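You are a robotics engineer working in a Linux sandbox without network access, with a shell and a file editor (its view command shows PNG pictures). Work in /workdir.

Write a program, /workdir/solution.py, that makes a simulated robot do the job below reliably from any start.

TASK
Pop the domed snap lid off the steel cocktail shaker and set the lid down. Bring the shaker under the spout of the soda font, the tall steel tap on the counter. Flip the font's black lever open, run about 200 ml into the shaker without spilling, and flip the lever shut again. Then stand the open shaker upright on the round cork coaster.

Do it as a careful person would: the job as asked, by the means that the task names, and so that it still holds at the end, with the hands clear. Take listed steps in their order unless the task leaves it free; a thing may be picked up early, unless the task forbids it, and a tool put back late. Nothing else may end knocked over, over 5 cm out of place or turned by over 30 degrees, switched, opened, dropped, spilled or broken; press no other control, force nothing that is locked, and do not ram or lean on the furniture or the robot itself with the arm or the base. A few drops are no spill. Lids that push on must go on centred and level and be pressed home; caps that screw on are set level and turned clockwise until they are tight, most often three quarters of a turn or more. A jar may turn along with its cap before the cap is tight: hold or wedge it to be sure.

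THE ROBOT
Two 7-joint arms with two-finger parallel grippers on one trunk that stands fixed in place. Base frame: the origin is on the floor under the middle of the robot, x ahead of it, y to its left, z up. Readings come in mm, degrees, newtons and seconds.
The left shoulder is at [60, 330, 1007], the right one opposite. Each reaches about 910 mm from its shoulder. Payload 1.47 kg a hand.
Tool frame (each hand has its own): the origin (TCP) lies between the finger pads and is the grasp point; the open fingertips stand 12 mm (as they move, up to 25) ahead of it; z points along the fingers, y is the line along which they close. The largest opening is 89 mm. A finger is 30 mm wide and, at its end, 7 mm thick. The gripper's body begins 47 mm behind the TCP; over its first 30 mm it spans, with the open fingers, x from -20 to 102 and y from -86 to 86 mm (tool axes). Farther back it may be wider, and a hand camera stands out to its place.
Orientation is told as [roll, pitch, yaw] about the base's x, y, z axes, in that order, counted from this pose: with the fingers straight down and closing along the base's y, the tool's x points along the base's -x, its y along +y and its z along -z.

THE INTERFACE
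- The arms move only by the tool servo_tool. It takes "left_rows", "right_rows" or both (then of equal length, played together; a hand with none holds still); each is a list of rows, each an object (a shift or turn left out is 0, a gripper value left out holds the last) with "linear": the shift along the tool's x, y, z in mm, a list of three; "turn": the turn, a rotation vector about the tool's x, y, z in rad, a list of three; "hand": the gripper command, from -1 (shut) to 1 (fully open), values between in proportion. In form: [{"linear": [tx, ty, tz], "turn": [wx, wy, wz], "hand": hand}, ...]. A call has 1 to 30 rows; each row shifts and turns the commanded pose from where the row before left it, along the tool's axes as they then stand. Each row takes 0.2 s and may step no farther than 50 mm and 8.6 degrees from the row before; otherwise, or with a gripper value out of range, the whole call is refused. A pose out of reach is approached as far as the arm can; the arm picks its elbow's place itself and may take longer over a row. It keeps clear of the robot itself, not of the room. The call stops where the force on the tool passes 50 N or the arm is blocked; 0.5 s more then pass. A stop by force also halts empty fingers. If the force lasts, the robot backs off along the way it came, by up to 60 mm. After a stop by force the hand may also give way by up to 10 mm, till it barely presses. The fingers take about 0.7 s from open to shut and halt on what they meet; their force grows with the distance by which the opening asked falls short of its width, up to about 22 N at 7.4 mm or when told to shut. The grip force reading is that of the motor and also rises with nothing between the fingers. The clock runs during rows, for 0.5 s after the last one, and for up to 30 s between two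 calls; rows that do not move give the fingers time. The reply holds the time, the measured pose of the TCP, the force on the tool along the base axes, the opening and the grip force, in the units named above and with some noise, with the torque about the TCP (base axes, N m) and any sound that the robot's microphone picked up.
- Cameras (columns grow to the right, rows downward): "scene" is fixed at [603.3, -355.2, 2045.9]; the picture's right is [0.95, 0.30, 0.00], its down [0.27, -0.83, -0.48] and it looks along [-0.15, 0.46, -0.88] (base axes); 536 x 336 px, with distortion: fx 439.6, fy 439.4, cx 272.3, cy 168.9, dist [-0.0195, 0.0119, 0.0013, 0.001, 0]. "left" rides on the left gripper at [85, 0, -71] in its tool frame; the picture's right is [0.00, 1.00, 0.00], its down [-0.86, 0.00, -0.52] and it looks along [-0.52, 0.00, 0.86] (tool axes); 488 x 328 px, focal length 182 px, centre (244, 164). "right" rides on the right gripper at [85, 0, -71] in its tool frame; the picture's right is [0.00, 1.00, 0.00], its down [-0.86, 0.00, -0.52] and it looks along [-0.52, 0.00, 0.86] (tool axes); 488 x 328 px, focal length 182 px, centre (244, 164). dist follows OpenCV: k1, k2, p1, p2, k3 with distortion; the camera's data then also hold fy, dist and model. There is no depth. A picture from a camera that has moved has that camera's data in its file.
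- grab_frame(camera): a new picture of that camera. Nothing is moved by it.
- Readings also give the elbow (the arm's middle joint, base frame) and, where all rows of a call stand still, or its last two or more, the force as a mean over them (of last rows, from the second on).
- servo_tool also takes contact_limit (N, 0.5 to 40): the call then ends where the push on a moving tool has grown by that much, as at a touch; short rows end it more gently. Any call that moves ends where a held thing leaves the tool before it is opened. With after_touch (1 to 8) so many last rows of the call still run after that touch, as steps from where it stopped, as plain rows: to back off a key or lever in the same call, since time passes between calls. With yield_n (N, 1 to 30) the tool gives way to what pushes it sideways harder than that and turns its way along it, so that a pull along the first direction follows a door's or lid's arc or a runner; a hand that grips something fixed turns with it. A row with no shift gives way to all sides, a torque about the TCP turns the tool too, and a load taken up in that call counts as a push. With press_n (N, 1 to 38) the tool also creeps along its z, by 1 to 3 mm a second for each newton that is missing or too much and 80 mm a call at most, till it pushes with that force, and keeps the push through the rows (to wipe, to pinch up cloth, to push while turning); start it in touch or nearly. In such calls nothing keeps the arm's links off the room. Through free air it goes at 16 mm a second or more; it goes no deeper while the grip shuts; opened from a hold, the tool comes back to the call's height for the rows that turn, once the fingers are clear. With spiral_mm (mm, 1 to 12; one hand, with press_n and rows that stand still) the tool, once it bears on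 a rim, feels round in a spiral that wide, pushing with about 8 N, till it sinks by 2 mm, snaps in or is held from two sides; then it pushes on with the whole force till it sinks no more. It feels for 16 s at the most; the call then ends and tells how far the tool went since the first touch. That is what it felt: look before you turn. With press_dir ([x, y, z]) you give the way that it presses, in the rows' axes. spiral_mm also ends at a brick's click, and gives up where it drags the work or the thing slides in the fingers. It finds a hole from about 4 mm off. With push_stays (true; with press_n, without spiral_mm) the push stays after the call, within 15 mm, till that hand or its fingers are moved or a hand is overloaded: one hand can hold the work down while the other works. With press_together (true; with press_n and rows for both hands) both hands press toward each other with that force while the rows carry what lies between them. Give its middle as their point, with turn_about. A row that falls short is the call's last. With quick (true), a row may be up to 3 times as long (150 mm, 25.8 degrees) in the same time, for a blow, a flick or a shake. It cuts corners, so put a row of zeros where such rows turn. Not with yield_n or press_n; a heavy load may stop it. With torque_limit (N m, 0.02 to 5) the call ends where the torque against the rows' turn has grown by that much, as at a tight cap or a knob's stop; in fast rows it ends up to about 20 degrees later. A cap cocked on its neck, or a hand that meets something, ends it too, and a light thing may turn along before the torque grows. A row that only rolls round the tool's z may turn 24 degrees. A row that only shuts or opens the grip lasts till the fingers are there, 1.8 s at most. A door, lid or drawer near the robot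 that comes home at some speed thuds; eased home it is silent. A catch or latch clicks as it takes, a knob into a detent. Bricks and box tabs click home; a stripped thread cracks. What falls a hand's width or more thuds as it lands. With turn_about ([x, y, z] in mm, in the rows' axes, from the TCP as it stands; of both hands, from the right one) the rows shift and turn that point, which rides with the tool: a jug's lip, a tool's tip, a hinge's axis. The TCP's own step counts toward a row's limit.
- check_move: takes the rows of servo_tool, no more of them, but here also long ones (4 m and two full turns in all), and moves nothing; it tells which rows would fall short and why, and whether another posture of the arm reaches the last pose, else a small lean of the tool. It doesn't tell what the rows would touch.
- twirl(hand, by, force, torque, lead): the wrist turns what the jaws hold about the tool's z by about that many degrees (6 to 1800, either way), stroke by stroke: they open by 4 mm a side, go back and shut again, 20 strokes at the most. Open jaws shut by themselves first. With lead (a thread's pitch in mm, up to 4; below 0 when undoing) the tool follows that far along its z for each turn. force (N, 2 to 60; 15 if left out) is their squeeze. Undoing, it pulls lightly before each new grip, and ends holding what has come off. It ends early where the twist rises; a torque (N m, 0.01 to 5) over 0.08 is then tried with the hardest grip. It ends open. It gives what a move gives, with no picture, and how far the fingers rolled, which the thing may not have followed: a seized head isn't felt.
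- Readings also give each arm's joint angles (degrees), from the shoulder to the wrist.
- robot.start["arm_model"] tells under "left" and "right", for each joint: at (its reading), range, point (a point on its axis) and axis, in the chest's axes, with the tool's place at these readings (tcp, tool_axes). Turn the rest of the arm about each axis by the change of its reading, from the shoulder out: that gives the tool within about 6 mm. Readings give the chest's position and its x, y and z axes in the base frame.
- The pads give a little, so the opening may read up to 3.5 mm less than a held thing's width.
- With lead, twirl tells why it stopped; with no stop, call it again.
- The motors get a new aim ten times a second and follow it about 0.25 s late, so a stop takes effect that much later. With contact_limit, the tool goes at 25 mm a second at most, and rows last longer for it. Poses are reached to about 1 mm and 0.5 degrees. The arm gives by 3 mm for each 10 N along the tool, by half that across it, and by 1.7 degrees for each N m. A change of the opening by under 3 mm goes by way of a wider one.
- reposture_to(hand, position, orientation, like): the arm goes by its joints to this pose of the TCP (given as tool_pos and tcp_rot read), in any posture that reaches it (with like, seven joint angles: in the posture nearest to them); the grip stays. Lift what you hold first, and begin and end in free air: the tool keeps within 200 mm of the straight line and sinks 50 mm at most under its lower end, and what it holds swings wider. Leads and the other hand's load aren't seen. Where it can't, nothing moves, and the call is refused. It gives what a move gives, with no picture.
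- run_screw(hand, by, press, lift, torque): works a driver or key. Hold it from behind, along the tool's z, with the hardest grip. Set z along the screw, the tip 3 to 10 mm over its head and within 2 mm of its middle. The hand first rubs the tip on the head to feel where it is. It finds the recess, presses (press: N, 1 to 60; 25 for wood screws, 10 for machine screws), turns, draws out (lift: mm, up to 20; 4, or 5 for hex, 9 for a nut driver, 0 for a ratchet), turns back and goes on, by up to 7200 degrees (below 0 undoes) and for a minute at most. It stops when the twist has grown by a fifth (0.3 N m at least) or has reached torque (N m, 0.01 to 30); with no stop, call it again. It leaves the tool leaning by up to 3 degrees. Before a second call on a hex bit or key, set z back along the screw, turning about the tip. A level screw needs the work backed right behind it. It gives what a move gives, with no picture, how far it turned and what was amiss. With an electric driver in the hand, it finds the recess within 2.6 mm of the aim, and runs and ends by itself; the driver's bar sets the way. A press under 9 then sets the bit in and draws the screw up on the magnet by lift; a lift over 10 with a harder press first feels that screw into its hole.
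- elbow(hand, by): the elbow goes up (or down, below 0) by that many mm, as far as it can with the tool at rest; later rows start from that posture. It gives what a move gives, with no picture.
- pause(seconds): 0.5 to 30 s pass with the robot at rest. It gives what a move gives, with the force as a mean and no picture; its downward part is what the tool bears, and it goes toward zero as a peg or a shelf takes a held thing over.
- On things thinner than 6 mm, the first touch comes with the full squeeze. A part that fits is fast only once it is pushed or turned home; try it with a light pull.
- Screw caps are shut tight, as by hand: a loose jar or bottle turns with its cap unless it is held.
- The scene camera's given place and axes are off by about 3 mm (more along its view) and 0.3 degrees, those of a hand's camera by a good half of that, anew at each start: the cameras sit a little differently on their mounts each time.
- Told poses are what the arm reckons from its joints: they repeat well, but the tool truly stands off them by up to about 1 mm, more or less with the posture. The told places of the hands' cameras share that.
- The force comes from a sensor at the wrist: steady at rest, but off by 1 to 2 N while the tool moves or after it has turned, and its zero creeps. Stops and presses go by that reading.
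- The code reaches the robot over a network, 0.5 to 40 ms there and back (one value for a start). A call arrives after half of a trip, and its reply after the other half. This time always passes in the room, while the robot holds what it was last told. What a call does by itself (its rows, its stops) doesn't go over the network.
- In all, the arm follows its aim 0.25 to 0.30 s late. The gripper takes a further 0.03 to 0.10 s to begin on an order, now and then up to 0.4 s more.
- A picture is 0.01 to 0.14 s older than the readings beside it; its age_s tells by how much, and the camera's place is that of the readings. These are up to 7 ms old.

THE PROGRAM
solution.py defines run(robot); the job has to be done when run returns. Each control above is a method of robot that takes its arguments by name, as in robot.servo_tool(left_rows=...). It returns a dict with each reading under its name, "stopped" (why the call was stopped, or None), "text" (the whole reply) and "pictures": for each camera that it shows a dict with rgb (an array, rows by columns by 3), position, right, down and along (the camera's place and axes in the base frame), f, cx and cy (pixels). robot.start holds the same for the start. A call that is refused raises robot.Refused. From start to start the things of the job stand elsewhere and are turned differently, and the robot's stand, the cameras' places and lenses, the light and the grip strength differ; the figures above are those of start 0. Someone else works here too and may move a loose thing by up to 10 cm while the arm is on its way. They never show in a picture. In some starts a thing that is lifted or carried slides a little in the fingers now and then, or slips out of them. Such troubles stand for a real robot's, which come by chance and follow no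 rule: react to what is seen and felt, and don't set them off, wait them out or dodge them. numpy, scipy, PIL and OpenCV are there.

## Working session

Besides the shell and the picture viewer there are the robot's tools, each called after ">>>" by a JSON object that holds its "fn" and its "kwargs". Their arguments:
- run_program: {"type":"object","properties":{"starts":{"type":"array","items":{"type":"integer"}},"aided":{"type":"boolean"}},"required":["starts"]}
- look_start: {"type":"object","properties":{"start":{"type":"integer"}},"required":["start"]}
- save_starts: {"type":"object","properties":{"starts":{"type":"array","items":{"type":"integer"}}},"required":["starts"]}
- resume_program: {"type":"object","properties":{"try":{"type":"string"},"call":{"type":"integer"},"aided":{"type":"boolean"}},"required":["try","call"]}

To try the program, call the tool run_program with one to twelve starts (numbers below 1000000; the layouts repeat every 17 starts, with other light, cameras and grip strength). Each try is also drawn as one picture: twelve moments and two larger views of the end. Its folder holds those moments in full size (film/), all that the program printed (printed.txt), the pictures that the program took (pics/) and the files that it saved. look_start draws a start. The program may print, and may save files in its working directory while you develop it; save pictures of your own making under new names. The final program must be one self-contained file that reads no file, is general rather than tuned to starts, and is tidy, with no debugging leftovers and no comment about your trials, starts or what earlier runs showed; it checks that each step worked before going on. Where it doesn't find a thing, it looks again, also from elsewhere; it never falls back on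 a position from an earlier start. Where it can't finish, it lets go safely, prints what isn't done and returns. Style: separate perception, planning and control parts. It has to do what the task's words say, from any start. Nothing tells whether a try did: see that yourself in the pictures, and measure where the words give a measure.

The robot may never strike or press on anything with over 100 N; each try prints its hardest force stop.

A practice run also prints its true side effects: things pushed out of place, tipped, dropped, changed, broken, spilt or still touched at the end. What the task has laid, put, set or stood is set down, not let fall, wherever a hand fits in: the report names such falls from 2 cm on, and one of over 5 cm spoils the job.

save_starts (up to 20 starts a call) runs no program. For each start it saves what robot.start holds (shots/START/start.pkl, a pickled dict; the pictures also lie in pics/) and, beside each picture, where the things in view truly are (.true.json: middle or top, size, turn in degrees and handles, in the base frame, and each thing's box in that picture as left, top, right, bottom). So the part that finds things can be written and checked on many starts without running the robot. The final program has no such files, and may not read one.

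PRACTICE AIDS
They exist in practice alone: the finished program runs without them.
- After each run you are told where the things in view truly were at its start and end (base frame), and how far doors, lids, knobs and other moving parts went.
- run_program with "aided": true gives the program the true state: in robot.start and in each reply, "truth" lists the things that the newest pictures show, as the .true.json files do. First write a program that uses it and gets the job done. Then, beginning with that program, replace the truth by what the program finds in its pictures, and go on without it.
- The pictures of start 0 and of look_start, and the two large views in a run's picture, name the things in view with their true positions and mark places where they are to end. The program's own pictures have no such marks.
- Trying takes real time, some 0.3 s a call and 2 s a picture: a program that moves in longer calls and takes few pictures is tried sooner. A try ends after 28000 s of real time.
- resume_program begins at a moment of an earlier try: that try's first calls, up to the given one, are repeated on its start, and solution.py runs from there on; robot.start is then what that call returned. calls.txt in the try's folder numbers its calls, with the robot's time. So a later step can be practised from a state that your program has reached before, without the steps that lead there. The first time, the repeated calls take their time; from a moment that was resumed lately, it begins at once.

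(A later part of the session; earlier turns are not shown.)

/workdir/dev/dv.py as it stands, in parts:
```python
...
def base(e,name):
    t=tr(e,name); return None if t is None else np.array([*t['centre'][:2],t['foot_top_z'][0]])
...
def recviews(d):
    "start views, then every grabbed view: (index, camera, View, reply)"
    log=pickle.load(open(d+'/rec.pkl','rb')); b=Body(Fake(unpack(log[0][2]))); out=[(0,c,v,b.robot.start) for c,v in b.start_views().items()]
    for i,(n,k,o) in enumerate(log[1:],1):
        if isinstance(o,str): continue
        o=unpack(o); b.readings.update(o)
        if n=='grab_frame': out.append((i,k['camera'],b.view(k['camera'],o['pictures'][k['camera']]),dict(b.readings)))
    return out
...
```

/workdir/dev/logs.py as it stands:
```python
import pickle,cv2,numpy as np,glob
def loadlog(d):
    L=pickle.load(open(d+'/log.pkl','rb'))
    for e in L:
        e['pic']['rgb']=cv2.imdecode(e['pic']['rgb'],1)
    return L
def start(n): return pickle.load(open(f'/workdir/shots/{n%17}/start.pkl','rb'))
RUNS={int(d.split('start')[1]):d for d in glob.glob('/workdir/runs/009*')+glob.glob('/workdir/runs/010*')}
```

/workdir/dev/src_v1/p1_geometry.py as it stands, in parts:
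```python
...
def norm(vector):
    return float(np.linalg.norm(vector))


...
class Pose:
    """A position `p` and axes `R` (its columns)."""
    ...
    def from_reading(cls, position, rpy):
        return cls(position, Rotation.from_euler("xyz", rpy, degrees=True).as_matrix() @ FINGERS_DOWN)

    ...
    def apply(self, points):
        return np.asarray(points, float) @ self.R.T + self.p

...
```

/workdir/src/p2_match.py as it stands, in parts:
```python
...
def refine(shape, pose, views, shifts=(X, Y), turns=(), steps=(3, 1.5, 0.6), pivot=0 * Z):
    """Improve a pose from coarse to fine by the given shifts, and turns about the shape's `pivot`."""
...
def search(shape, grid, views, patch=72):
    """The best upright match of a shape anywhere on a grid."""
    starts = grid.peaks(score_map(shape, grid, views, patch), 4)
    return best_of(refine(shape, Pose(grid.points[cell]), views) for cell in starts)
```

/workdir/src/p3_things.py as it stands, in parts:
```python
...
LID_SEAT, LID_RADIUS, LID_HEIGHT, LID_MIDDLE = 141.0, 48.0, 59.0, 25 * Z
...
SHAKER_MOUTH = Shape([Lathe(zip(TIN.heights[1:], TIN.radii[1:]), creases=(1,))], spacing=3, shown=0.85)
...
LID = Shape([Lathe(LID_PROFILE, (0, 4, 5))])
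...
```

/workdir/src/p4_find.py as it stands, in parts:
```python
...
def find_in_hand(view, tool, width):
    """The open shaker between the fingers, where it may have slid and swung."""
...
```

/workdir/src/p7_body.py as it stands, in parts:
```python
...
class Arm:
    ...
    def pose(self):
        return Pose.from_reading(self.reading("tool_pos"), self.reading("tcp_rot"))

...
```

```bash
cd /workdir; cat src/p8* src/p9*
```

```text
# ======================================================================================
# Control: the two hands
# ======================================================================================

TRIES = 4


class Holder:
    """The hand that grips the shaker from the side and carries it upright."""

    def __init__(self, body, scene, planner):
        self.body, self.arm, self.scene, self.planner = body, body.left, scene, planner
        self.seat = None  # the shaker's pose in the tool frame, when the fingers were `width` apart
        self.width = 0.0
        self.sight_error = np.zeros(3)

    @property
    def yaw(self):
        return bearing(self.arm.aim.z)

    @property
    def holds(self):
        return self.seat is not None and self.arm.width > GRIP_WIDTH - 12

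    @property
    def shaker(self):
        return self.arm.pose @ self.seat

    def slipped(self):
        """The shaker tapers, so the fingers move when it slides between them."""
        return abs(self.arm.width - self.width) > 0.25

    def tool_for(self, place, yaw):
        """The tool's pose that has the held shaker upright at `place`."""
        axes = pointing(yaw, np.clip(np.degrees(np.arctan2(-self.seat.z[2], self.seat.z[0])), -4, 30))
        return Pose(place - axes @ self.seat.p, axes)

    def close_in(self, yaw, distances=(STANDOFF, STANDOFF / 2, 0)):
        """Go round the standing shaker, looking on the way, and grip it. False if it isn't where it was."""
        for distance in distances:
            expected = self.scene.shaker
            stop = self.arm.move(side_grip(expected, yaw).backed(distance), touch=TOUCH)
            seen = self.body.sight(self.scene.sight_shaker, "left", "right")
            if stop or not seen or norm(self.scene.shaker - expected) > (25 if distance == STANDOFF else 8):
                return False
            if distance == STANDOFF:
                self.arm.move(side_grip(self.scene.shaker, yaw).backed(distance), touch=TOUCH)
        if abs(self.arm.grip(0) - GRIP_WIDTH) > 3:
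            self.arm.grip(FULL_OPENING)
            return False
        across = unit(level(self.arm.pose.R[:, 1]))
        self.stands_at(self.scene.shaker + across * (across @ (self.arm.pose.p - self.scene.shaker)))
        return True

    def stands_at(self, place):
        """Note that the gripped shaker stands at `place`."""
        self.scene.shaker, self.seat, self.width = place, self.arm.pose.inverse() @ Pose(place), self.arm.width

    def back_off(self):
        """Take the open fingers back, out of the shaker's reach."""
        ahead = (self.scene.shaker - self.arm.aim.p) @ heading(self.yaw)
        self.arm.move(self.arm.aim.backed(np.clip(STANDOFF - ahead, 0, STANDOFF + 20)), speed=80)

    def see_shaker(self):
        """The held shaker's pose in the tool frame, as the hand's camera shows it."""
        for _ in range(2):
            match = find_in_hand(*self.body.look("left"), self.arm.pose, self.arm.width)
            if match.score >= SURE:
                return self.arm.pose.inverse() @ match.pose
        raise Trouble("the open shaker can't be made out in the hand")

    def calibrate(self):
        """Learn the camera's mounting error while the shaker still sits as it was gripped."""
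        self.sight_error = np.clip(self.see_shaker().p - self.seat.p, -8, 8)

    def inspect(self):
        seen = self.see_shaker()
        self.seat, self.width = seen.shifted(-self.sight_error), self.arm.width

    def lift(self):
        """Have the shaker upright at carrying height, whatever it has done in the fingers."""
        for _ in range(2 * TRIES):
            if not self.holds:
                self.regrip(self.scene.footing(self.shaker.p))
            self.inspect()
            askew = angle_between(self.seat.z, side_grip(0 * Z, 0).R[2]) > 7
            slid = abs(self.seat.inverse().p[2] - GRIP_HEIGHT) > 20
            self.arm.move(self.tool_for(self.scene.on_counter(self.shaker.p) + CARRY_HEIGHT * Z, self.yaw), speed=40)
            if self.slipped():
                continue
            if not (askew or slid):
                return
            footing = self.scene.footing(self.shaker.p)
            self.arm.move(self.tool_for(self.scene.on_counter(footing) + CARRY_HEIGHT * Z, self.yaw), touch=TOUCH)
            if self.put_down(footing):
                self.regrip(footing)
        raise Trouble("the shaker won't stay in the hand")

    def regrip(self, place):
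        """Let go of the shaker, which stands at or near `place`, and grip it anew."""
        self.seat, self.scene.shaker = None, place
        self.arm.grip(FULL_OPENING)
        for _ in range(TRIES):
            self.back_off()
            if self.body.sight(self.scene.sight_shaker, "left", "right"):
                self.scene.shaker[2] = self.scene.footing(self.scene.shaker)[2]
                if self.close_in(self.yaw):
                    return
        raise Trouble("the shaker can't be gripped again")

    def carry(self, goal, yaw):
        """Take the shaker over the spot `goal`, minding the grip after every stride."""
        for _ in range(3 * TRIES):
            for place, turn in self.planner.route(self.scene.on_counter(self.shaker.p), self.yaw, goal, yaw):
                if self.arm.move(self.tool_for(place + CARRY_HEIGHT * Z, turn), touch=TOUCH) or self.slipped():
                    break
            else:
                return
            self.lift()
        raise Trouble("the shaker can't be carried on")

    def put_down(self, place):
        """Lower the shaker till it stands on `place`, and open the fingers. False if it stops above."""
        for _ in range(3):
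            touched = self.arm.move(self.tool_for(place - 10 * Z, self.yaw), speed=10, touch=TOUCH)
            if self.holds and self.slipped() and self.scene.shaker_shape is OPEN_SHAKER:
                self.inspect()
            if not self.holds or self.shaker.p[2] < place[2] + (6 if touched else -5):
                self.scene.shaker, self.seat = level(self.shaker.p) + place[2] * Z, None
                self.arm.grip(FULL_OPENING)
                return True
        return False


class Helper:
    """The hand that looks on, pops the lid and works the lever."""

    KNOB_WIDTHS, RIM_WIDTHS, LEVER_WIDTHS = (28, 42), (0.5, 10), (15, 29)

    def __init__(self, body, scene, planner):
        self.body, self.arm, self.scene, self.planner = body, body.right, scene, planner
        self.lid_move = self.lever_grip = None

    def go(self, goal):
        return self.arm.travel(goal, HELPER_POSTURE)

    def look_from(self, pose):
        """The view from `pose` or, if the hand can't get there, from where it is."""
        self.go(pose)
        return self.body.look("right")

    @property
    def has_lid(self):
        if self.lid_move is None:
            return False
        least, most = self.KNOB_WIDTHS if self.lid_move.opening == KNOB_OPENING else self.RIM_WIDTHS
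        return least < self.arm.width < most

    def take_lid(self, move):
        """From above, grip the lid as `move` says."""
        self.lid_move = move
        self.arm.move(move.grip.shifted(45 * Z), opening=move.opening)
        if not self.arm.move(move.grip.shifted(-4 * Z), touch=TOUCH) or self.arm.pose.p[2] < move.grip.p[2] + 4:
            self.arm.clasp()
        return self.has_lid

    def put_lid_down(self):
        """Carry the lid over its place and lower it till it stands. False if it left the fingers before."""
        arm, end = self.arm, self.lid_move.end
        height = max(self.lid_move.grip.p[2], end.p[2]) + LID_LIFT
        for pose, speed in ((Pose(level(arm.aim.p) + height * Z, arm.aim.R), 40),
                            (Pose(level(end.p) + height * Z, end.R), 120), (end.shifted(LID_LIFT * Z), 120)):
            if arm.move(pose, speed) or not self.has_lid:
                return False
        for _ in range(3):
            if arm.move(end.shifted(-10 * Z), speed=15, touch=TOUCH - 1) and arm.pose.p[2] < end.p[2] + 22:
                break
        return self.has_lid

    def leave_lid(self):
        """Open the fingers and lift them clear."""
        self.arm.grip(self.lid_move.opening)
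        self.lid_move = None
        height = max(self.arm.aim.p[2] + 40, self.scene.height + 290)
        self.arm.move(Pose(level(self.arm.aim.p) + height * Z, self.arm.aim.R))
        self.arm.grip(FULL_OPENING)

    def face_lever(self):
        """Wait in front of the lever, and place the font more exactly from there."""
        if not self.go(self.planner.lever_grip().backed(STANDOFF)):
            raise Trouble("the lever is out of reach")
        if not self.body.sight(self.scene.sight_font, "right", "left"):
            raise Trouble("the font can't be made out from close by")

    def take_lever(self, angle=0.0):
        """Grip the lever, which stands open by `angle`."""
        for _ in range(TRIES):
            grip = self.planner.lever_turned(self.planner.lever_grip(), angle)
            self.arm.move(grip.backed(STANDOFF), opening=FULL_OPENING)
            if not self.arm.move(grip, touch=TOUCH) and self.LEVER_WIDTHS[0] < self.arm.clasp() < self.LEVER_WIDTHS[1]:
                self.lever_grip = self.planner.lever_turned(self.arm.aim, -angle)
                return
            self.leave_lever()
            self.face_lever()
        raise Trouble("the lever can't be gripped")

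    def flip(self, start, end):
        """Turn the gripped lever from one angle to another."""
        self.arm.play([self.planner.lever_turned(self.lever_grip, angle) for angle in np.linspace(start, end, 6)[1:]])

    def shut_lever(self, angle):
        """Flip the gripped lever back from `angle`, and ease it against its stop."""
        self.flip(angle, 1)
        self.arm.move(self.planner.lever_turned(self.lever_grip, -2), speed=10, touch=TOUCH + 1)

    def leave_lever(self):
        self.lever_grip = None
        self.arm.grip(FULL_OPENING)
        self.arm.move(self.arm.aim.backed(STANDOFF))

    def see_lever_shut(self):
        """Look at the lever, and shut it if it isn't."""
        for _ in range(TRIES):
            angle = lever_angle(self.scene.font, self.body.look("right", "left"))
            if angle < 6:
                return
            self.take_lever(angle)
            self.shut_lever(angle)
            self.leave_lever()
        raise Trouble("the lever won't shut")


# ======================================================================================
# Control: the job
# ======================================================================================

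WANTED, SHORT = 200.0, 30.0  # ml: the amount, and how much less of it calls for more
FLOW = 36.0  # ml a second, counted from the start of one flip to the start of the other
ML_PER_NEWTON, WEIGHING_ERROR = 102.0, 100.0
CALL_TIME = 0.5  # what a call adds to a pause


class Job:
    def __init__(self, robot):
        self.body = Body(robot)
        self.scene = self.planner = self.holder = self.helper = None
        self.flaws = []

    def steps(self):
        return [("find the shaker, the font and the coaster", self.survey),
                ("grip the shaker", self.grip_shaker),
                ("pop the lid off and set it down", self.remove_lid),
                ("bring the shaker under the spout", self.bring_to_spout),
                ("run the soda and shut the lever", self.fill),
                ("stand the shaker on the coaster", self.serve)]

    def survey(self):
        body = self.body
        views = list(body.start_views().values())
        for holder_pose, helper_pose in LOOKOUTS:
            body.right.swing(helper_pose, HELPER_POSTURE)
            body.left.swing(holder_pose, HOLDER_POSTURE)
            newest = body.look(*CAMERAS)
            views += newest
            scene = Scene(views, newest)
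            if not scene.missing:
                self.scene, self.planner = scene, Planner(scene, body.left.model, body.right.model)
                self.holder, self.helper = Holder(body, scene, self.planner), Helper(body, scene, self.planner)
                return
        raise Trouble("not found: " + ", ".join(scene.missing))

    def look_around(self, sight):
        """Take the helper to its lookouts until `sight` finds its thing."""
        for _, pose in LOOKOUTS:
            self.helper.go(pose)
            if sight(self.body.look(*CAMERAS)):
                return True
        return False

    def grip_shaker(self):
        scene, holder, arm = self.scene, self.holder, self.body.left
        for _ in range(TRIES + 1):
            self.helper.go(self.planner.overhead(scene.shaker))
            if not (self.body.sight(scene.sight_shaker, "left", "right")
                    or self.look_around(lambda views: scene.sight_shaker(views, 3 * STRAY))):
                raise Trouble("the shaker is nowhere to be seen")
            yaw, expected = self.planner.holding_yaw(scene.shaker, GRIP_SLANT), scene.shaker
            if not arm.swing(*self.planner.hover(yaw)):
                raise Trouble("the shaker is out of reach")
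            if self.body.sight(scene.sight_shaker, "left", "right") and norm(scene.shaker - expected) < 25:
                if holder.close_in(yaw):
                    return
                holder.back_off()
                arm.move(Pose(level(arm.aim.p) + (scene.height + GRIP_HEIGHT + HOVER + 10) * Z, arm.aim.R))
        raise Trouble("the shaker can't be gripped")

    def remove_lid(self):
        scene, holder, helper = self.scene, self.holder, self.helper
        lid = Pose(scene.shaker + LID_SEAT * Z)
        for attempt in range(TRIES):
            last_place = self.set_lid_down(self.pop_lid(lid, attempt == 0))
            if scene.lid is not None:
                break
            lid = find_lid_on(scene.shaker, helper.look_from(self.planner.aslant(scene.shaker)) + self.body.look("left"))
            if lid is None:
                break
            helper.go(self.planner.overhead(scene.shaker))
        else:
            raise Trouble("the lid won't come off")
        scene.shaker_shape = OPEN_SHAKER
        holder.calibrate()
        if scene.lid is None and not self.rescue_lid(last_place):
            self.flaws.append("the lid fell and could not be set down properly")

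    def pop_lid(self, lid, measure):
        """Pull the lid off the held shaker. With `measure`, the touch on its dome gives the counter's height."""
        scene, holder, helper = self.scene, self.holder, self.helper
        place = self.planner.lid_place(scene.shaker, scene.shaker, holder.yaw)
        if not helper.take_lid(self.planner.knob_move(lid, place)):
            return False
        seated = helper.arm.pose
        if measure:
            scene.correct_height(seated.p[2] - KNOB_GRIP - LID_SEAT)
            holder.stands_at(scene.on_counter(scene.shaker))
            helper.lid_move = self.planner.knob_move(lid, scene.on_counter(place))
        helper.arm.move(seated.shifted(LID_LIFT * Z), speed=20)
        if holder.arm.width < holder.width - 3:
            helper.arm.move(seated, speed=20)
            return False
        return helper.has_lid

    def set_lid_down(self, gripped):
        """Finish the helper's move with the lid, and look whether it stands. Returns where the hand let go."""
        scene, helper = self.scene, self.helper
        rest, scene.lid = helper.lid_move.rest, None
        carried = gripped and helper.put_lid_down()
        last_place = scene.on_counter(helper.arm.pose.p)
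        helper.leave_lid()
        if carried:
            scene.sight_lid(helper.look_from(self.planner.overhead(scene.on_counter(rest.p))), rest)
        return last_place

    def find_lid(self, place):
        """Look for the fallen lid, first round `place`, then farther off."""
        scene = self.scene
        views = self.helper.look_from(self.planner.aslant(place)) + self.helper.look_from(self.planner.overhead(place))
        return (scene.search_lid(views + self.body.look("left", "scene"), place, 1.5 * STRAY, self.holder.shaker)
                or self.look_around(lambda more: scene.search_lid(views + more, place, 3 * STRAY, self.holder.shaker)))

    def rescue_lid(self, place):
        """Pick up the lid, which fell near `place`, and set it down. If need be, the shaker makes way."""
        scene, holder, helper = self.scene, self.holder, self.helper
        for _ in range(TRIES):
            if not self.find_lid(place):
                return False
            move = self.planner.lid_rescue(holder.shaker.p, holder.yaw)
            if move is None:
                self.bring_to_font()
                move = self.planner.lid_rescue(holder.shaker.p, holder.yaw)
            if move is None or not helper.go(move.grip.shifted(HOVER * Z)):
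                return False
            helper.arm.move(move.grip.shifted(45 * Z), opening=move.opening, touch=TOUCH)
            expected = scene.lid
            if scene.sight_lid(self.body.look("right"), expected):
                move = move._replace(grip=scene.lid @ expected.inverse() @ move.grip)
            place = self.set_lid_down(helper.take_lid(move))
            if scene.lid is not None:
                return True
        self.find_lid(place)
        return False

    def bring_to_font(self):
        """Carry the shaker to where the straight way in under the spout begins."""
        scene, holder = self.scene, self.holder
        yaw = self.planner.holding_yaw(scene.font.p, FONT_SLANT, holder.arm.joints)
        holder.lift()
        holder.carry(scene.font.p - ENTRY * heading(yaw), yaw)
        holder.lift()

    def bring_to_spout(self):
        self.helper.face_lever()
        self.bring_to_font()
        self.body.sight(self.scene.sight_font, "right", "left")
        self.centre_under_spout(self.holder.yaw)

    def centre_under_spout(self, yaw):
        scene, holder = self.scene, self.holder
        for _ in range(TRIES):
            holder.carry(scene.font.p, yaw)
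            holder.inspect()
            mouth = holder.shaker.apply(TIN_HEIGHT * Z)
            if norm(level(mouth - scene.font.p)) < 10 and abs(holder.shaker.p[2] - scene.height - CARRY_HEIGHT) < 6:
                return
            holder.lift()
        raise Trouble("the shaker's mouth can't be brought under the spout")

    def weigh(self, seconds):
        """What the holder bears over so many seconds, as ml of water."""
        return -self.body.call("pause", seconds=seconds)["left_mean force"][2] * ML_PER_NEWTON

    def run_soda(self, amount, weight):
        """Open the lever for about `amount` ml; shut it early if the `weight` doesn't grow. Returns the amount."""
        opened = self.body.time
        shut_at = opened + amount / FLOW
        try:
            self.helper.flip(0, LEVER_OPEN)
            if shut_at - self.body.time > 3.5 and self.weigh(2.0) < weight + 10 and not self.holder.slipped():
                shut_at = opened
            rest = shut_at - self.body.time - CALL_TIME
            if rest > 0 and self.holder.holds:
                self.weigh(max(rest, 0.5))
        finally:
            timed = (self.body.time - opened) * FLOW
            self.helper.shut_lever(LEVER_OPEN)
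        weighed = self.weigh(8) - weight
        return timed if weighed > timed - WEIGHING_ERROR or self.holder.slipped() else max(weighed, 0.0)

    def fill(self):
        holder, helper = self.holder, self.helper
        filled = 0.0
        for _ in range(TRIES):
            helper.take_lever()
            weight = self.weigh(8)
            if not holder.slipped():
                filled += self.run_soda(WANTED - filled, weight)
            helper.leave_lever()
            helper.see_lever_shut()
            if filled > WANTED - SHORT:
                return
            holder.lift()
            self.centre_under_spout(holder.yaw)
        raise Trouble(f"only about {filled:.0f} ml have run")

    def sight_coaster(self):
        """Find the coaster, which the shaker may partly hide."""
        shaker = self.holder.shaker if self.holder.holds else Pose(self.scene.shaker)

        def sight(views):
            return self.scene.sight_coaster([view.behind([shaker_hull(shaker)]) for view in views])

        if not (self.body.sight(sight, "right") or self.look_around(sight)):
            raise Trouble("the coaster is nowhere to be seen")
        return self.scene.coaster

    def serve(self):
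        scene, holder, helper = self.scene, self.holder, self.helper
        holder.lift()
        holder.carry(scene.font.p - ENTRY * heading(holder.yaw), holder.yaw)
        for _ in range(TRIES + 1):
            helper.go(self.planner.aslant(scene.coaster))
            coaster = self.sight_coaster()
            holder.carry(coaster, self.planner.holding_yaw(coaster, GRIP_SLANT, holder.arm.joints))
            holder.lift()
            if norm(self.sight_coaster() - scene.on_counter(holder.shaker.p)) > 6:
                continue
            if not holder.put_down(scene.coaster + COASTER_THICKNESS * Z):
                holder.lift()
                continue
            holder.back_off()
            if not self.body.sight(scene.sight_shaker, "left", "right"):
                raise Trouble("the shaker isn't seen standing")
            if norm(level(scene.shaker - self.sight_coaster())) < 12:
                holder.arm.move(holder.arm.aim.shifted(HOVER * Z))
                return
            holder.regrip(scene.shaker)
            holder.lift()
        raise Trouble("the shaker can't be set on the coaster")

    def let_go(self):
        """Put down what is held, where it can stand, and take the hands away."""
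        holder, helper = self.holder, self.helper
        if helper is None:
            return
        if helper.lever_grip is not None:
            helper.leave_lever()
        elif helper.lid_move is not None:
            if helper.has_lid:
                helper.arm.move(helper.arm.aim.shifted(-250 * Z), touch=TOUCH)
            helper.leave_lid()
        if holder.holds:
            footing = self.scene.footing(holder.shaker.p)
            holder.arm.move(holder.arm.aim.shifted(level(footing - holder.shaker.p)), touch=TOUCH)
            holder.put_down(footing)
        holder.arm.grip(FULL_OPENING)
        holder.back_off()


def run(robot):
    job = Job(robot)
    steps = job.steps()
    for number, (_, step) in enumerate(steps):
        try:
            step()
        except (Trouble, robot.Refused) as trouble:
            job.let_go()
            print(f"Stopped: {trouble}. Not done: " + "; ".join(name for name, _ in steps[number:]) + ".")
            break
    else:
        print("The filled shaker stands on the coaster.")
    for flaw in job.flaws:
        print(f"Not done as asked: {flaw}.")
```

```bash
cd /workdir; cat dev/dv.py dev/ed.py dev/drop.py dev/rec.py dev/trace.py dev/w11.py; ls runs | tail -30
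```

```text
import sys,glob; sys.path.insert(0,'/workdir/dev')
from logs import *; from mont import mont
for f in sorted(glob.glob('/workdir/src/p[0-4]*.py')): exec(compile(open(f).read(),f,'exec'))
def draw(view,items,scale=3,crop=None,pad=15,gamma=0.75):
    im=(255*(view.rgb[:,:,::-1]/255)**gamma).astype(np.uint8); px=[]
    for sh,pose in items: px.append(view.project(sh.template(pose,view)[0]))
    P=np.vstack(px); h,w=im.shape[:2]; P=P[(P[:,0]>0)&(P[:,0]<w)&(P[:,1]>0)&(P[:,1]<h)]
    x0,y0,x1,y1=0,0,w,h
    if crop and len(P):
        x0,y0=np.maximum(P.min(0)-pad,0).astype(int); x1,y1=np.minimum(P.max(0)+pad,[w,h]).astype(int); scale=min(crop[0]/(x1-x0),crop[1]/(y1-y0))
    im=cv2.resize(im[y0:y1,x0:x1],None,fx=scale,fy=scale,interpolation=cv2.INTER_CUBIC)
    for p in P: cv2.circle(im,tuple(int(v) for v in ((p-[x0,y0]+.5)*scale-.5).round()),1,(0,255,0),-1)
    return im
def tr(e,name):
    t=[t for t in e['truth'] if t['name']==name]; return t[0] if t else None
def base(e,name):
    t=tr(e,name); return None if t is None else np.array([*t['centre'][:2],t['foot_top_z'][0]])
def get(L,tag,cam): return [e for e in L if e['tag']==tag and e['cam']==cam][0]
def fontpos(n):
    import json
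    c=[t for t in json.load(open(f'/workdir/shots/{n%17}/pics/000_scene.true.json'))['things'] if t['name']=='coaster'][0]['centre']
    return np.array([c[0]+380,c[1]+10,900.])
for f in sorted(glob.glob('/workdir/src/p[5-8]*.py')): exec(compile(open(f).read(),f,'exec'))
def unpack(o):
    o=dict(o); o['pictures']={c:{**p,'rgb':cv2.imdecode(p['rgb'],1)} for c,p in o['pictures'].items()}; return o
class Fake:
    class Refused(Exception): pass
    def __init__(s,st): s.start=st
def recviews(d):
    "start views, then every grabbed view: (index, camera, View, reply)"
    log=pickle.load(open(d+'/rec.pkl','rb')); b=Body(Fake(unpack(log[0][2]))); out=[(0,c,v,b.robot.start) for c,v in b.start_views().items()]
    for i,(n,k,o) in enumerate(log[1:],1):
        if isinstance(o,str): continue
        o=unpack(o); b.readings.update(o)
        if n=='grab_frame': out.append((i,k['camera'],b.view(k['camera'],o['pictures'][k['camera']]),dict(b.readings)))
    return out
def logview(n,e):
    b=Body(Fake(start(n))); b.readings.update(e['state']); return b.view(e['cam'],e['pic'])
def masked(v):
    im=v.rgb[:,:,::-1].astype(np.uint8).copy(); c,_=cv2.findContours((v.clear<.5).astype(np.uint8),cv2.RETR_LIST,cv2.CHAIN_APPROX_NONE); cv2.drawContours(im,c,-1,(0,0,255),1); return im
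def sub(p,*pairs):
    s=open('/workdir/src/'+p).read()
    for a,b in pairs:
        assert s.count(a)==1,(p,a,s.count(a))
        s=s.replace(a,b)
    open('/workdir/src/'+p,'w').write(s)
def between(p,a,b,new):
    s=open('/workdir/src/'+p).read()
    assert s.count(a)==1,(a,s.count(a))
    i=s.index(a); j=s.index(b,i+1) if b else len(s)
    open('/workdir/src/'+p,'w').write(s[:i]+new+s[j:])


# ---- dev: drop the lid on purpose once, then stop after the lid step
_put=Helper.put_lid_down; _once=[True]
def _drop(s):
    if not _once[0]: return _put(s)
    _once[0]=False
    rng=np.random.default_rng(int(abs(s.body.robot.start['pictures']['scene']['position'][0])*1000))
    arm,end=s.arm,s.lid_move.end
    p=level(end.p)+arm.aim.p[2]*Z+[rng.uniform(0,110),rng.uniform(-70,0),0]
    if NEAR: arm.move(arm.aim.shifted(rng.uniform(5,45)*heading(rng.uniform(180,300))).turned(rng.uniform(0,15)*heading(rng.uniform(0,360))))
    else: arm.move(Pose(p,end.R).turned(rng.uniform(20,50)*rng.choice([-1,1])*heading(rng.uniform(0,180))))
    arm.grip(60)
    return False
Helper.put_lid_down=_drop
_steps=Job.steps
Job.steps=lambda s:_steps(s)[:3]


import pickle as _pk
class _Rec:
    def __init__(s,r): s._r=r; s.start=r.start; s.Refused=r.Refused; s.log=[('start',{},s._pack(r.start))]
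    def _pack(s,o):
        o=dict(o); o['pictures']={c:{**p,'rgb':cv2.imencode('.png',p['rgb'])[1]} for c,p in (o.get('pictures') or {}).items()}; return o
    def __getattr__(s,n):
        def f(**k):
            try: o=getattr(s._r,n)(**k)
            except s.Refused as e: s.log.append((n,k,str(e))); print('REFUSED',n,e); raise
            s.log.append((n,k,s._pack(o))); return o
        return f
_run=run
def run(robot):
    r=_Rec(robot)
    try: _run(r)
    finally: _pk.dump(r.log,open('rec.pkl','wb'))


# ---- dev trace (to trace.txt)
_T=[]
def _f(v):
    if isinstance(v,Pose): return f"P({np.round(v.p,1).tolist()} z{np.round(v.z,2).tolist()})"
    if isinstance(v,Match): return f"M({_f(v.pose)},{v.score:.2f})"
    if isinstance(v,np.ndarray): return str(np.round(v,1).tolist()) if v.size<8 else 'arr'
    if isinstance(v,float): return f"{v:.1f}"
    if isinstance(v,(list,tuple)): return '['+','.join(map(_f,v[:4]))+']'
    if isinstance(v,(int,str,bool,np.bool_,type(None))): return str(v)[:90]
    return type(v).__name__
_D=[0]; _B=[None]; _N=[]
def _wrap(owner,name):
    fn=owner[name] if isinstance(owner,dict) else getattr(owner,name)
    def g(*a,**k):
        if name=='refine_lid' and _D[0] and _N[-1]=='find_fallen_lid': return fn(*a,**k)
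        _N.append(name)
        if isinstance(a[0],Job): _B[0]=a[0].body
        i=len(_T); _T.append(''); _D[0]+=1; r='EXC'; n0=len(_B[0].robot.log)-1 if _B[0] else 0
        try: r=fn(*a,**k); return r
        finally:
            _D[0]-=1; b=_B[0]; _N.pop()
            _T[i]=f"{'  '*_D[0]}{name}({','.join(map(_f,a[0 if isinstance(owner,dict) else 1:]))}) -> {_f(r)}  #{n0}-{len(b.robot.log)-1} t{b.time:.0f} w{b.left.width}/{b.right.width}"
    if isinstance(owner,dict): owner[name]=g
    else: setattr(owner,name,g)
for _c in (Job,Holder,Helper):
    for _n,_v in list(vars(_c).items()):
        if callable(_v) and _n[0]!='_' and _n not in('steps','slipped','tool_for'): _wrap(_c,_n)
for _n in ('holding_yaw','lid_place','lid_rescue'): _wrap(Planner,_n)
for _n in ('find_near','find_coaster','find_font','find_in_hand','lever_angle','find_fallen_lid','find_lid_on','find_shut_shaker','refine_lid'):
    if _n in globals(): _wrap(globals(),_n)
_play=Arm.play
def _p(s,*a,**k):
    r=_play(s,*a,**k)
    if r: _T.append(f"{'  '*_D[0]}STOP {s.side} {r[:100]} at {_f(s.pose)} F{s.force.tolist()} #{len(s.body.robot.log)-1}")
    h=[l for l in s.body.readings['text'].split('\n') if l.startswith('heard')]
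    if h: _T.append(f"{'  '*_D[0]}{h}")
    return r
Arm.play=_p
_run2=run
def run(robot):
    try: _run2(robot)
    finally: open('trace.txt','w').write('\n'.join(_T)+'\n')
exec(open('/workdir/dev/dv.py').read())
import re
np.set_printoptions(suppress=True,precision=2,linewidth=200); ims=[]
for d in sys.argv[1:]:
    ks=[int(re.search(r'#(\d+)-',l).group(1)) for l in open(d+'/trace.txt') if 'find_lid_on' in l][:1]
    R={i:(v,o) for i,c,v,o in recviews(d)}
    for k in ks:
        V=[R[k-1][0],R[k][0]]; s=base(R[k][1],'cocktail shaker'); l=tr(R[k-1][1],'shaker lid')
        seat = Pose(s + LID_SEAT * Z)
        askew = [seat.shifted(6 * Z).turned(12 * heading(yaw)) for yaw in range(0, 360, 60)]
        lid = best_of(refine(LID, pose, V, (X, Y, Z), steps=(6, 3, 1.5)) for pose in [seat, *askew]); m=refine(SHAKER_MOUTH,Pose(s),V)
        print(d[-7:],l and (l['centre'],l.get('tilt')),'lid',lid.pose.p-s,[round(score(LID,lid.pose,[v]),2) for v in V],round(lid.score,2),'mouth',[round(score(SHAKER_MOUTH,m.pose,[v]),2) for v in V],round(m.score,2))
        ims+=[draw(v,[(LID,lid.pose)],crop=(300,300),pad=25) for v in V]
mont(ims[:12],'view/m.png',4,1)
012_start8
013_start10
013_start13
013_start4
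013_start5
013_start8
014_start5
015_start0
016_start5
017_start5
018_start13
018_start17
018_start18
018_start19
018_start20
018_start21
019_start20
019_start22
019_start23
019_start24
019_start25
019_start26
019_start27
019_start28
020_start20
020_start22
020_start23
020_start25
020_start28
020_start29
```

```bash
cd /workdir; cat runs/020_start25/trace.txt | cut -c1-220; cat runs/020_start20/trace.txt | cut -c1-200 | head -40
```

```text
survey() -> None  #0-7 t8 w88.7/88.7
  find_coaster([View,View,View,View],[Grid,Grid,Grid,Grid]) -> M(P([330.5, -32.0, 898.5] z[0.0, 0.0, 1.0]),0.75)  #7-7 t8 w88.7/88.7
  find_shut_shaker([View,View,View],Grid) -> M(P([360.0, 166.5, 901.5] z[0.0, 0.0, 1.0]),0.41)  #7-7 t8 w88.7/88.7
  find_font([View,View,View],Grid) -> M(P([712.5, -26.0, 901.5] z[0.0, 0.0, 1.0]),0.40)  #7-7 t8 w88.7/88.7
grip_shaker() -> None  #7-25 t37 w78.5/88.7
  go(P([352.2, 153.7, 1226.5] z[0.3, 0.49, -0.82])) -> True  #7-8 t17 w88.7/88.7
  find_near(Shape,[360.0, 166.5, 901.5],[View,View],140.0) -> M(P([359.4, 169.6, 901.5] z[0.0, 0.0, 1.0]),0.55)  #10-10 t17 w88.7/88.7
  holding_yaw([359.4, 169.6, 901.5],55.0) -> -83.2  #10-10 t17 w88.7/88.7
  find_near(Shape,[359.4, 169.6, 901.5],[View,View],140.0) -> M(P([359.4, 169.6, 901.5] z[0.0, 0.0, 1.0]),0.51)  #14-14 t19 w88.7/88.7
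  close_in(-83.2) -> True  #14-25 t37 w78.5/88.7
    find_near(Shape,[359.4, 169.6, 901.5],[View,View],140.0) -> M(P([359.4, 170.2, 901.5] z[0.0, 0.0, 1.0]),0.49)  #17-17 t27 w88.7/88.7
    find_near(Shape,[359.4, 170.2, 901.5],[View,View],140.0) -> M(P([359.3, 169.8, 901.5] z[0.0, 0.0, 1.0]),0.47)  #21-21 t32 w88.7/88.7
    find_near(Shape,[359.3, 169.8, 901.5],[View,View],140.0) -> M(P([359.3, 168.3, 901.5] z[0.0, 0.0, 1.0]),0.49)  #24-24 t35 w88.7/88.7
    stands_at([359.7, 168.3, 901.5]) -> None  #25-25 t37 w78.5/88.7
remove_lid() -> None  #25-64 t100 w78.5/88.7
  pop_lid(P([359.7, 168.3, 1042.5] z[0.0, 0.0, 1.0]),True) -> True  #25-29 t46 w78.5/35.5
    lid_place([359.7, 168.3, 901.5],[359.7, 168.3, 901.5],-83.2) -> [265.0, 85.0, 901.5]  #25-25 t37 w78.5/88.7
    take_lid([P([357.1, 164.1, 1107.5] z[0.3, 0.49, -0.82]),P([262.8, 80.5, 966.5] z[0.25, 0.51, -0.82]),60.0,P([265.0, 85.0, 901.5] z[0.0, 0.0, 1.0])]) -> True  #25-28 t43 w78.5/35.5
    stands_at([359.7, 168.3, 901.5]) -> None  #28-28 t43 w78.5/35.5
    ['heard: pop']
  set_lid_down(True) -> [300.5, 79.0, 901.5]  #29-34 t51 w78.5/88.7
    ['heard: thud']
    leave_lid() -> None  #31-34 t51 w78.5/88.7
  look_from(P([422.7, 54.6, 1191.5] z[-0.34, 0.62, -0.71])) -> [View]  #34-36 t54 w78.5/88.7
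    go(P([422.7, 54.6, 1191.5] z[-0.34, 0.62, -0.71])) -> True  #34-35 t54 w78.5/88.7
  find_lid_on([359.7, 168.3, 901.5],[View,View]) -> None  #37-37 t54 w78.5/88.7
  calibrate() -> None  #37-38 t54 w78.5/88.7
    see_shaker() -> P([-76.1, 1.5, 11.6] z[1.0, 0.0, -0.07])  #37-38 t54 w78.5/88.7
      find_in_hand(View,P([358.9, 171.7, 976.7] z[0.12, -0.99, -0.08]),78.5) -> M(P([358.1, 166.4, 899.9] z[-0.0, -0.01, 1.0]),0.57)  #38-38 t54 w78.5/88.7
  rescue_lid([300.5, 79.0, 901.5]) -> False  #38-64 t100 w78.5/88.7
    find_lid([300.5, 79.0, 901.5]) -> True  #38-44 t58 w78.5/88.7
      look_from(P([364.6, -34.1, 1191.5] z[-0.35, 0.62, -0.71])) -> [View]  #38-40 t56 w78.5/88.7
        go(P([364.6, -34.1, 1191.5] z[-0.35, 0.62, -0.71])) -> True  #38-39 t56 w78.5/88.7
      look_from(P([292.9, 66.1, 1226.5] z[0.29, 0.49, -0.82])) -> [View]  #40-42 t58 w78.5/88.7
        go(P([292.9, 66.1, 1226.5] z[0.29, 0.49, -0.82])) -> True  #40-41 t58 w78.5/88.7
      find_fallen_lid([View,View,View,View],Grid,arr) -> M(P([244.5, 9.5, 950.3] z[0.23, 0.79, -0.57]),0.44)  #44-44 t58 w78.5/88.7
    lid_rescue([359.3, 167.7, 901.3],-83.2) -> [P([196.6, 11.3, 969.7] z[0.1, 0.33, -0.94]),P([218.5, 94.3, 981.2] z[-0.0, -0.57, -0.82]),30.0,P([265.0, 85.0, 960.5] z[0.0, 0.0, -1.0])]  #44-44 t58 w78.5/88.7
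      lid_place([244.5, 9.5, 950.3],[359.3, 167.7, 901.3],-83.2) -> [265.0, 85.0, 901.5]  #44-44 t58 w78.5/88.7
    go(P([196.6, 11.3, 1139.7] z[0.1, 0.33, -0.94])) -> True  #44-45 t67 w78.5/88.7
    refine_lid(P([244.5, 9.5, 950.3] z[0.23, 0.79, -0.57]),[View]) -> M(P([243.5, 10.0, 950.3] z[0.21, 0.79, -0.57]),0.44)  #47-47 t73 w78.5/29.6
    take_lid([P([195.5, 10.8, 969.7] z[0.09, 0.33, -0.94]),P([218.5, 94.3, 981.2] z[-0.0, -0.57, -0.82]),30.0,P([265.0, 85.0, 960.5] z[0.0, 0.0, -1.0])]) -> True  #47-50 t78 w78.5/4.4
    set_lid_down(True) -> [210.9, 66.7, 901.5]  #50-55 t86 w78.5/88.7
      put_lid_down() -> False  #50-52 t83 w78.5/3.6
        STOP right out of reach at P([210.9, 66.7, 1017.5] z[-0.0, -0.29, -0.96]) F[1.8, -1.0, -0.7] #52
      leave_lid() -> None  #52-55 t86 w78.5/88.7
        STOP right out of reach at P([210.3, 66.7, 1064.5] z[0.0, -0.29, -0.96]) F[1.3, -0.8, -0.3] #54
    find_lid([210.9, 66.7, 901.5]) -> True  #55-61 t92 w78.5/88.7
      look_from(P([293.0, -34.1, 1191.5] z[-0.45, 0.55, -0.71])) -> [View]  #55-57 t89 w78.5/88.7
        go(P([293.0, -34.1, 1191.5] z[-0.45, 0.55, -0.71])) -> True  #55-56 t89 w78.5/88.7
      look_from(P([205.6, 52.7, 1226.5] z[0.2, 0.54, -0.82])) -> [View]  #57-59 t92 w78.5/88.7
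        go(P([205.6, 52.7, 1226.5] z[0.2, 0.54, -0.82])) -> True  #57-58 t92 w78.5/88.7
      find_fallen_lid([View,View,View,View],Grid,arr) -> M(P([255.3, 93.8, 960.5] z[-0.0, 0.0, -1.0]),0.62)  #61-61 t92 w78.5/88.7
    lid_rescue([359.3, 167.8, 901.2],-83.2) -> [P([246.0, 140.3, 981.2] z[0.57, -0.0, -0.82]),P([255.7, 131.5, 981.2] z[0.57, -0.0, -0.82]),30.0,P([265.0, 85.0, 960.5] z[-0.0, 0.0, -1.0])]  #61-61 t92 w78.5/88.7
      lid_place([255.3, 93.8, 960.5],[359.3, 167.8, 901.2],-83.2) -> [265.0, 85.0, 901.5]  #61-61 t92 w78.5/88.7
    go(P([246.0, 140.3, 1151.2] z[0.57, -0.0, -0.82])) -> False  #61-64 t100 w78.5/88.7
      STOP right out of reach at P([214.8, 72.0, 1209.7] z[0.33, 0.46, -0.82]) F[-0.4, 0.6, -0.6] #62
      STOP right out of reach at P([214.8, 71.5, 1210.0] z[0.33, 0.46, -0.82]) F[0.1, 0.8, -0.5] #64
survey() -> None  #0-7 t8 w88.8/88.8
  find_coaster([View,View,View,View],[Grid,Grid,Grid,Grid]) -> M(P([330.0, -29.5, 900.0] z[0.0, 0.0, 1.0]),0.75)  #7-7 t8 w88.8/88.8
  find_shut_shaker([View,View,View],Grid) -> M(P([358.9, 171.4, 897.0] z[0.0, 0.0, 1.0]),0.41)  #7-7 t8 w88.8/88.8
  find_font([View,View,View],Grid) -> M(P([709.0, -22.0, 897.0] z[0.0, 0.0, 1.0]),0.38)  #7-7 t8 w88.8/88.8
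grip_shaker() -> None  #7-25 t37 w77.5/88.8
  go(P([351.2, 158.5, 1222.0] z[0.29, 0.49, -0.82])) -> True  #7-8 t17 w88.8/88.8
  find_near(Shape,[358.9, 171.4, 897.0],[View,View],140.0) -> M(P([358.9, 169.9, 897.0] z[0.0, 0.0, 1.0]),0.60)  #10-10 t17 w88.8/88.8
  holding_yaw([358.9, 169.9, 897.0],55.0) -> -83.2  #10-10 t17 w88.8/88.8
  find_near(Shape,[358.9, 169.9, 897.0],[View,View],140.0) -> M(P([359.5, 169.3, 897.0] z[0.0, 0.0, 1.0]),0.56)  #14-14 t20 w88.8/88.8
  close_in(-83.2) -> True  #14-25 t37 w77.5/88.8
    find_near(Shape,[359.5, 169.3, 897.0],[View,View],140.0) -> M(P([358.9, 169.9, 897.0] z[0.0, 0.0, 1.0]),0.57)  #17-17 t28 w88.8/88.8
    find_near(Shape,[358.9, 169.9, 897.0],[View,View],140.0) -> M(P([359.5, 169.3, 897.0] z[0.0, 0.0, 1.0]),0.55)  #21-21 t32 w88.8/88.8
    find_near(Shape,[359.5, 169.3, 897.0],[View,View],140.0) -> M(P([358.9, 169.3, 897.0] z[0.0, 0.0, 1.0]),0.56)  #24-24 t35 w88.8/88.8
    stands_at([359.6, 169.4, 897.0]) -> None  #25-25 t37 w77.5/88.8
remove_lid() -> EXC  #25-68 t97 w77.5/88.8
  pop_lid(P([359.6, 169.4, 1038.0] z[0.0, 0.0, 1.0]),True) -> True  #25-29 t45 w77.5/35.5
    lid_place([359.6, 169.4, 897.0],[359.6, 169.4, 897.0],-83.2) -> [265.0, 85.0, 897.0]  #25-25 t37 w77.5/88.8
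    take_lid([P([357.1, 165.1, 1103.0] z[0.3, 0.49, -0.82]),P([262.8, 80.5, 962.0] z[0.25, 0.51, -0.82]),60.0,P([265.0, 85.0, 897.0] z[0.0, 0.0, 1.0])]) -> True  #25-28 t43 w77.5/35.5
    stands_at([359.6, 169.4, 900.1]) -> None  #28-28 t43 w77.5/35.5
    ['heard: pop']
  set_lid_down(True) -> [371.3, 30.7, 900.1]  #29-34 t51 w77.5/88.8
    ['heard: thud']
    leave_lid() -> None  #31-34 t51 w77.5/88.8
      ['heard: thud']
  look_from(P([422.7, 55.7, 1190.1] z[-0.34, 0.62, -0.71])) -> [View]  #34-36 t53 w77.5/88.8
    go(P([422.7, 55.7, 1190.1] z[-0.34, 0.62, -0.71])) -> True  #34-35 t53 w77.5/88.8
  find_lid_on([359.6, 169.4, 900.1],[View,View]) -> P([385.1, 152.9, 1039.6] z[-0.18, -0.1, 0.98])  #37-37 t53 w77.5/88.8
  go(P([351.9, 156.5, 1225.1] z[0.3, 0.49, -0.82])) -> True  #37-38 t56 w77.5/88.8
  pop_lid(P([385.1, 152.9, 1039.6] z[-0.18, -0.1, 0.98]),False) -> False  #38-41 t61 w77.5/0.0
    lid_place([359.6, 169.4, 900.1],[359.6, 169.4, 900.1],-83.2) -> [265.0, 85.0, 900.1]  #38-38 t56 w77.5/88.8
    take_lid([P([370.6, 142.0, 1103.2] z[0.32, 0.48, -0.82]),P([262.8, 80.5, 965.1] z[0.25, 0.51, -0.82]),60.0,P([265.0, 85.0, 900.1] z[0.0, 0.0, 1.0])]) -> False  #38-41 t61 w77.5/0.0
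  set_lid_down(False) -> [370.3, 141.7, 900.1]  #41-44 t65 w77.5/88.8
    leave_lid() -> None  #41-44 t65 w77.5/88.8
  look_from(P([422.7, 55.7, 1190.1] z[-0.34, 0.62, -0.71])) -> [View]  #44-46 t67 w77.5/88.8
    go(P([422.7, 55.7, 1190.1] z[-0.34, 0.62, -0.71])) -> True  #44-45 t67 w77.5/88.8
  find_lid_on([359.6, 169.4, 900.1],[View,View]) -> P([358.1, 164.9, 1039.6] z[0.0, -0.21, 0.98])  #47-47 t67 w77.5/88.8
  go(P([351.9, 156.5, 1225.1] z[0.3, 0.49, -0.82])) -> True  #47-48 t70 w77.5/88.8
  pop_lid(P([358.1, 164.9, 1039.6] z[0.0, -0.21, 0.98]),False) -> False  #48-51 t75 w77.5/0.0
    lid_place([359.6, 169.4, 900.1],[359.6, 169.4, 900.1],-83.2) -> [265.0, 85.0, 900.1]  #48-48 t70 w77.5/88.8
    take_lid([P([355.5, 147.1, 1103.2] z[0.3, 0.49, -0.82]),P([262.8, 80.5, 965.1] z[0.25, 0.51, -0.82]),60.0,P([265.0, 85.0, 900.1] z[0.0, 0.0, 1.0])]) -> False  #48-51 t75 w77.5/0.0
```

```bash
cd /workdir; cat > dev/w14.py <<'EOF'
exec(open('/workdir/dev/dv.py').read())
import re
from multiprocessing import Pool
np.set_printoptions(suppress=True,precision=2,linewidth=200)
def one(d):
    try:
        T=open(d+'/trace.txt').read()
        a=int(re.search(r'close_in.*True  #\d+-(\d+)',T).group(1)); b=int(re.search(r'calibrate.*#\d+-(\d+)',T).group(1)) if 'calibrate' in T else int(re.search(r'find_lid_on.*#\d+-(\d+)',T).group(1))
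    except Exception as e: return d+' -'
    R=recviews(d); out=d[-11:]
    for k in (a,b):
        i,c,v,o=[r for r in R if r[0]<=k and r[1]=='left'][-1]
        tool=Pose.from_reading(o['left_tool_pos'],o['left_tcp_rot'])
        s=base(o,'cocktail shaker')
        if s is None: out+=' none'; continue
        m=find_in_hand(v,tool,77.5)
        m2=refine(SHAKER_MOUTH,Pose(s),[v],(X,Y,Z))
        l=refine(LID,Pose(s+LID_SEAT*Z),[v],(X,Y,Z))
        out+=f" | inhand {m.score:.2f} off {norm(m.pose.apply(150*Z)-s-150*Z):4.1f} mouth {m2.score:.2f} lid {l.score:.2f}"
    return out
with Pool(8) as p:
    for r in p.map(one,sys.argv[1:]): print(r)
EOF
nproc; time python3 dev/w14.py runs/01[1-9]* runs/020*
```

```text
2
runs/011_start11 -
runs/011_start12 -
runs/011_start13 -
runs/011_start16 -
runs/011_start4 -
runs/011_start7 -
/012_start0 | inhand 0.24 off  4.2 mouth 0.23 lid 0.36 | inhand 0.59 off  5.2 mouth 0.58 lid 0.53
runs/012_start8 -
013_start10 | inhand 0.41 off  2.6 mouth 0.37 lid 0.52 | inhand 0.58 off  2.7 mouth 0.58 lid 0.46
013_start13 | inhand 0.37 off  3.0 mouth 0.37 lid 0.32 | inhand 0.55 off  1.5 mouth 0.55 lid 0.14
/013_start4 | inhand 0.42 off  7.6 mouth 0.44 lid 0.42 | inhand 0.61 off  3.0 mouth 0.58 lid 0.17
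/013_start5 | inhand 0.34 off  6.8 mouth 0.27 lid 0.20 | inhand 0.51 off  1.0 mouth 0.50 lid 0.31
/013_start8 | inhand 0.22 off  5.1 mouth 0.21 lid 0.25 | inhand 0.56 off  2.3 mouth 0.55 lid 0.38
runs/014_start5 -
runs/015_start0 -
runs/016_start5 -
runs/017_start5 -
018_start13 | inhand 0.38 off  2.4 mouth 0.38 lid 0.36 | inhand 0.53 off  1.4 mouth 0.53 lid 0.34
018_start17 | inhand 0.30 off  6.5 mouth 0.28 lid 0.46 | inhand 0.55 off  3.1 mouth 0.54 lid 0.43
018_start18 | inhand 0.31 off  4.2 mouth 0.32 lid 0.34 | inhand 0.58 off  3.7 mouth 0.59 lid 0.36
018_start19 | inhand 0.36 off  1.5 mouth 0.28 lid 0.26 | inhand 0.50 off  1.8 mouth 0.51 lid 0.36
runs/018_start20 -
018_start21 | inhand 0.40 off  9.0 mouth 0.38 lid 0.41 | inhand 0.62 off  6.7 mouth 0.62 lid 0.54
runs/019_start20 -
runs/019_start22 -
runs/019_start23 -
019_start24 | inhand 0.45 off  4.5 mouth 0.27 lid 0.33 | inhand 0.50 off  2.5 mouth 0.50 lid 0.30
runs/019_start25 -
019_start26 | inhand 0.31 off 11.0 mouth 0.24 lid 0.17 | inhand 0.49 off  2.9 mouth 0.49 lid 0.40
019_start27 | inhand 0.50 off  5.6 mouth 0.34 lid 0.55 | inhand 0.66 off  3.6 mouth 0.65 lid 0.55
runs/019_start28 -
020_start20 | inhand 0.21 off  2.2 mouth 0.20 lid 0.29 | inhand 0.57 off  2.3 mouth 0.57 lid 0.42
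020_start22 | inhand 0.38 off 17.9 mouth 0.34 lid 0.35 | inhand 0.61 off  4.1 mouth 0.55 lid 0.31
020_start23 | inhand 0.48 off  3.3 mouth 0.40 lid 0.44 | inhand 0.54 off  3.7 mouth 0.51 lid 0.14
020_start25 | inhand 0.29 off  7.2 mouth 0.21 lid 0.35 | inhand 0.57 off  4.3 mouth 0.57 lid 0.48
020_start28 | inhand 0.39 off  4.2 mouth 0.38 lid 0.29 | inhand 0.49 off  4.9 mouth 0.49 lid 0.31
020_start29 | inhand 0.30 off  4.9 mouth 0.30 lid 0.25 | inhand 0.55 off  4.2 mouth 0.56 lid 0.34
real	0m13.953s
user	0m24.148s
sys	0m3.049s
```

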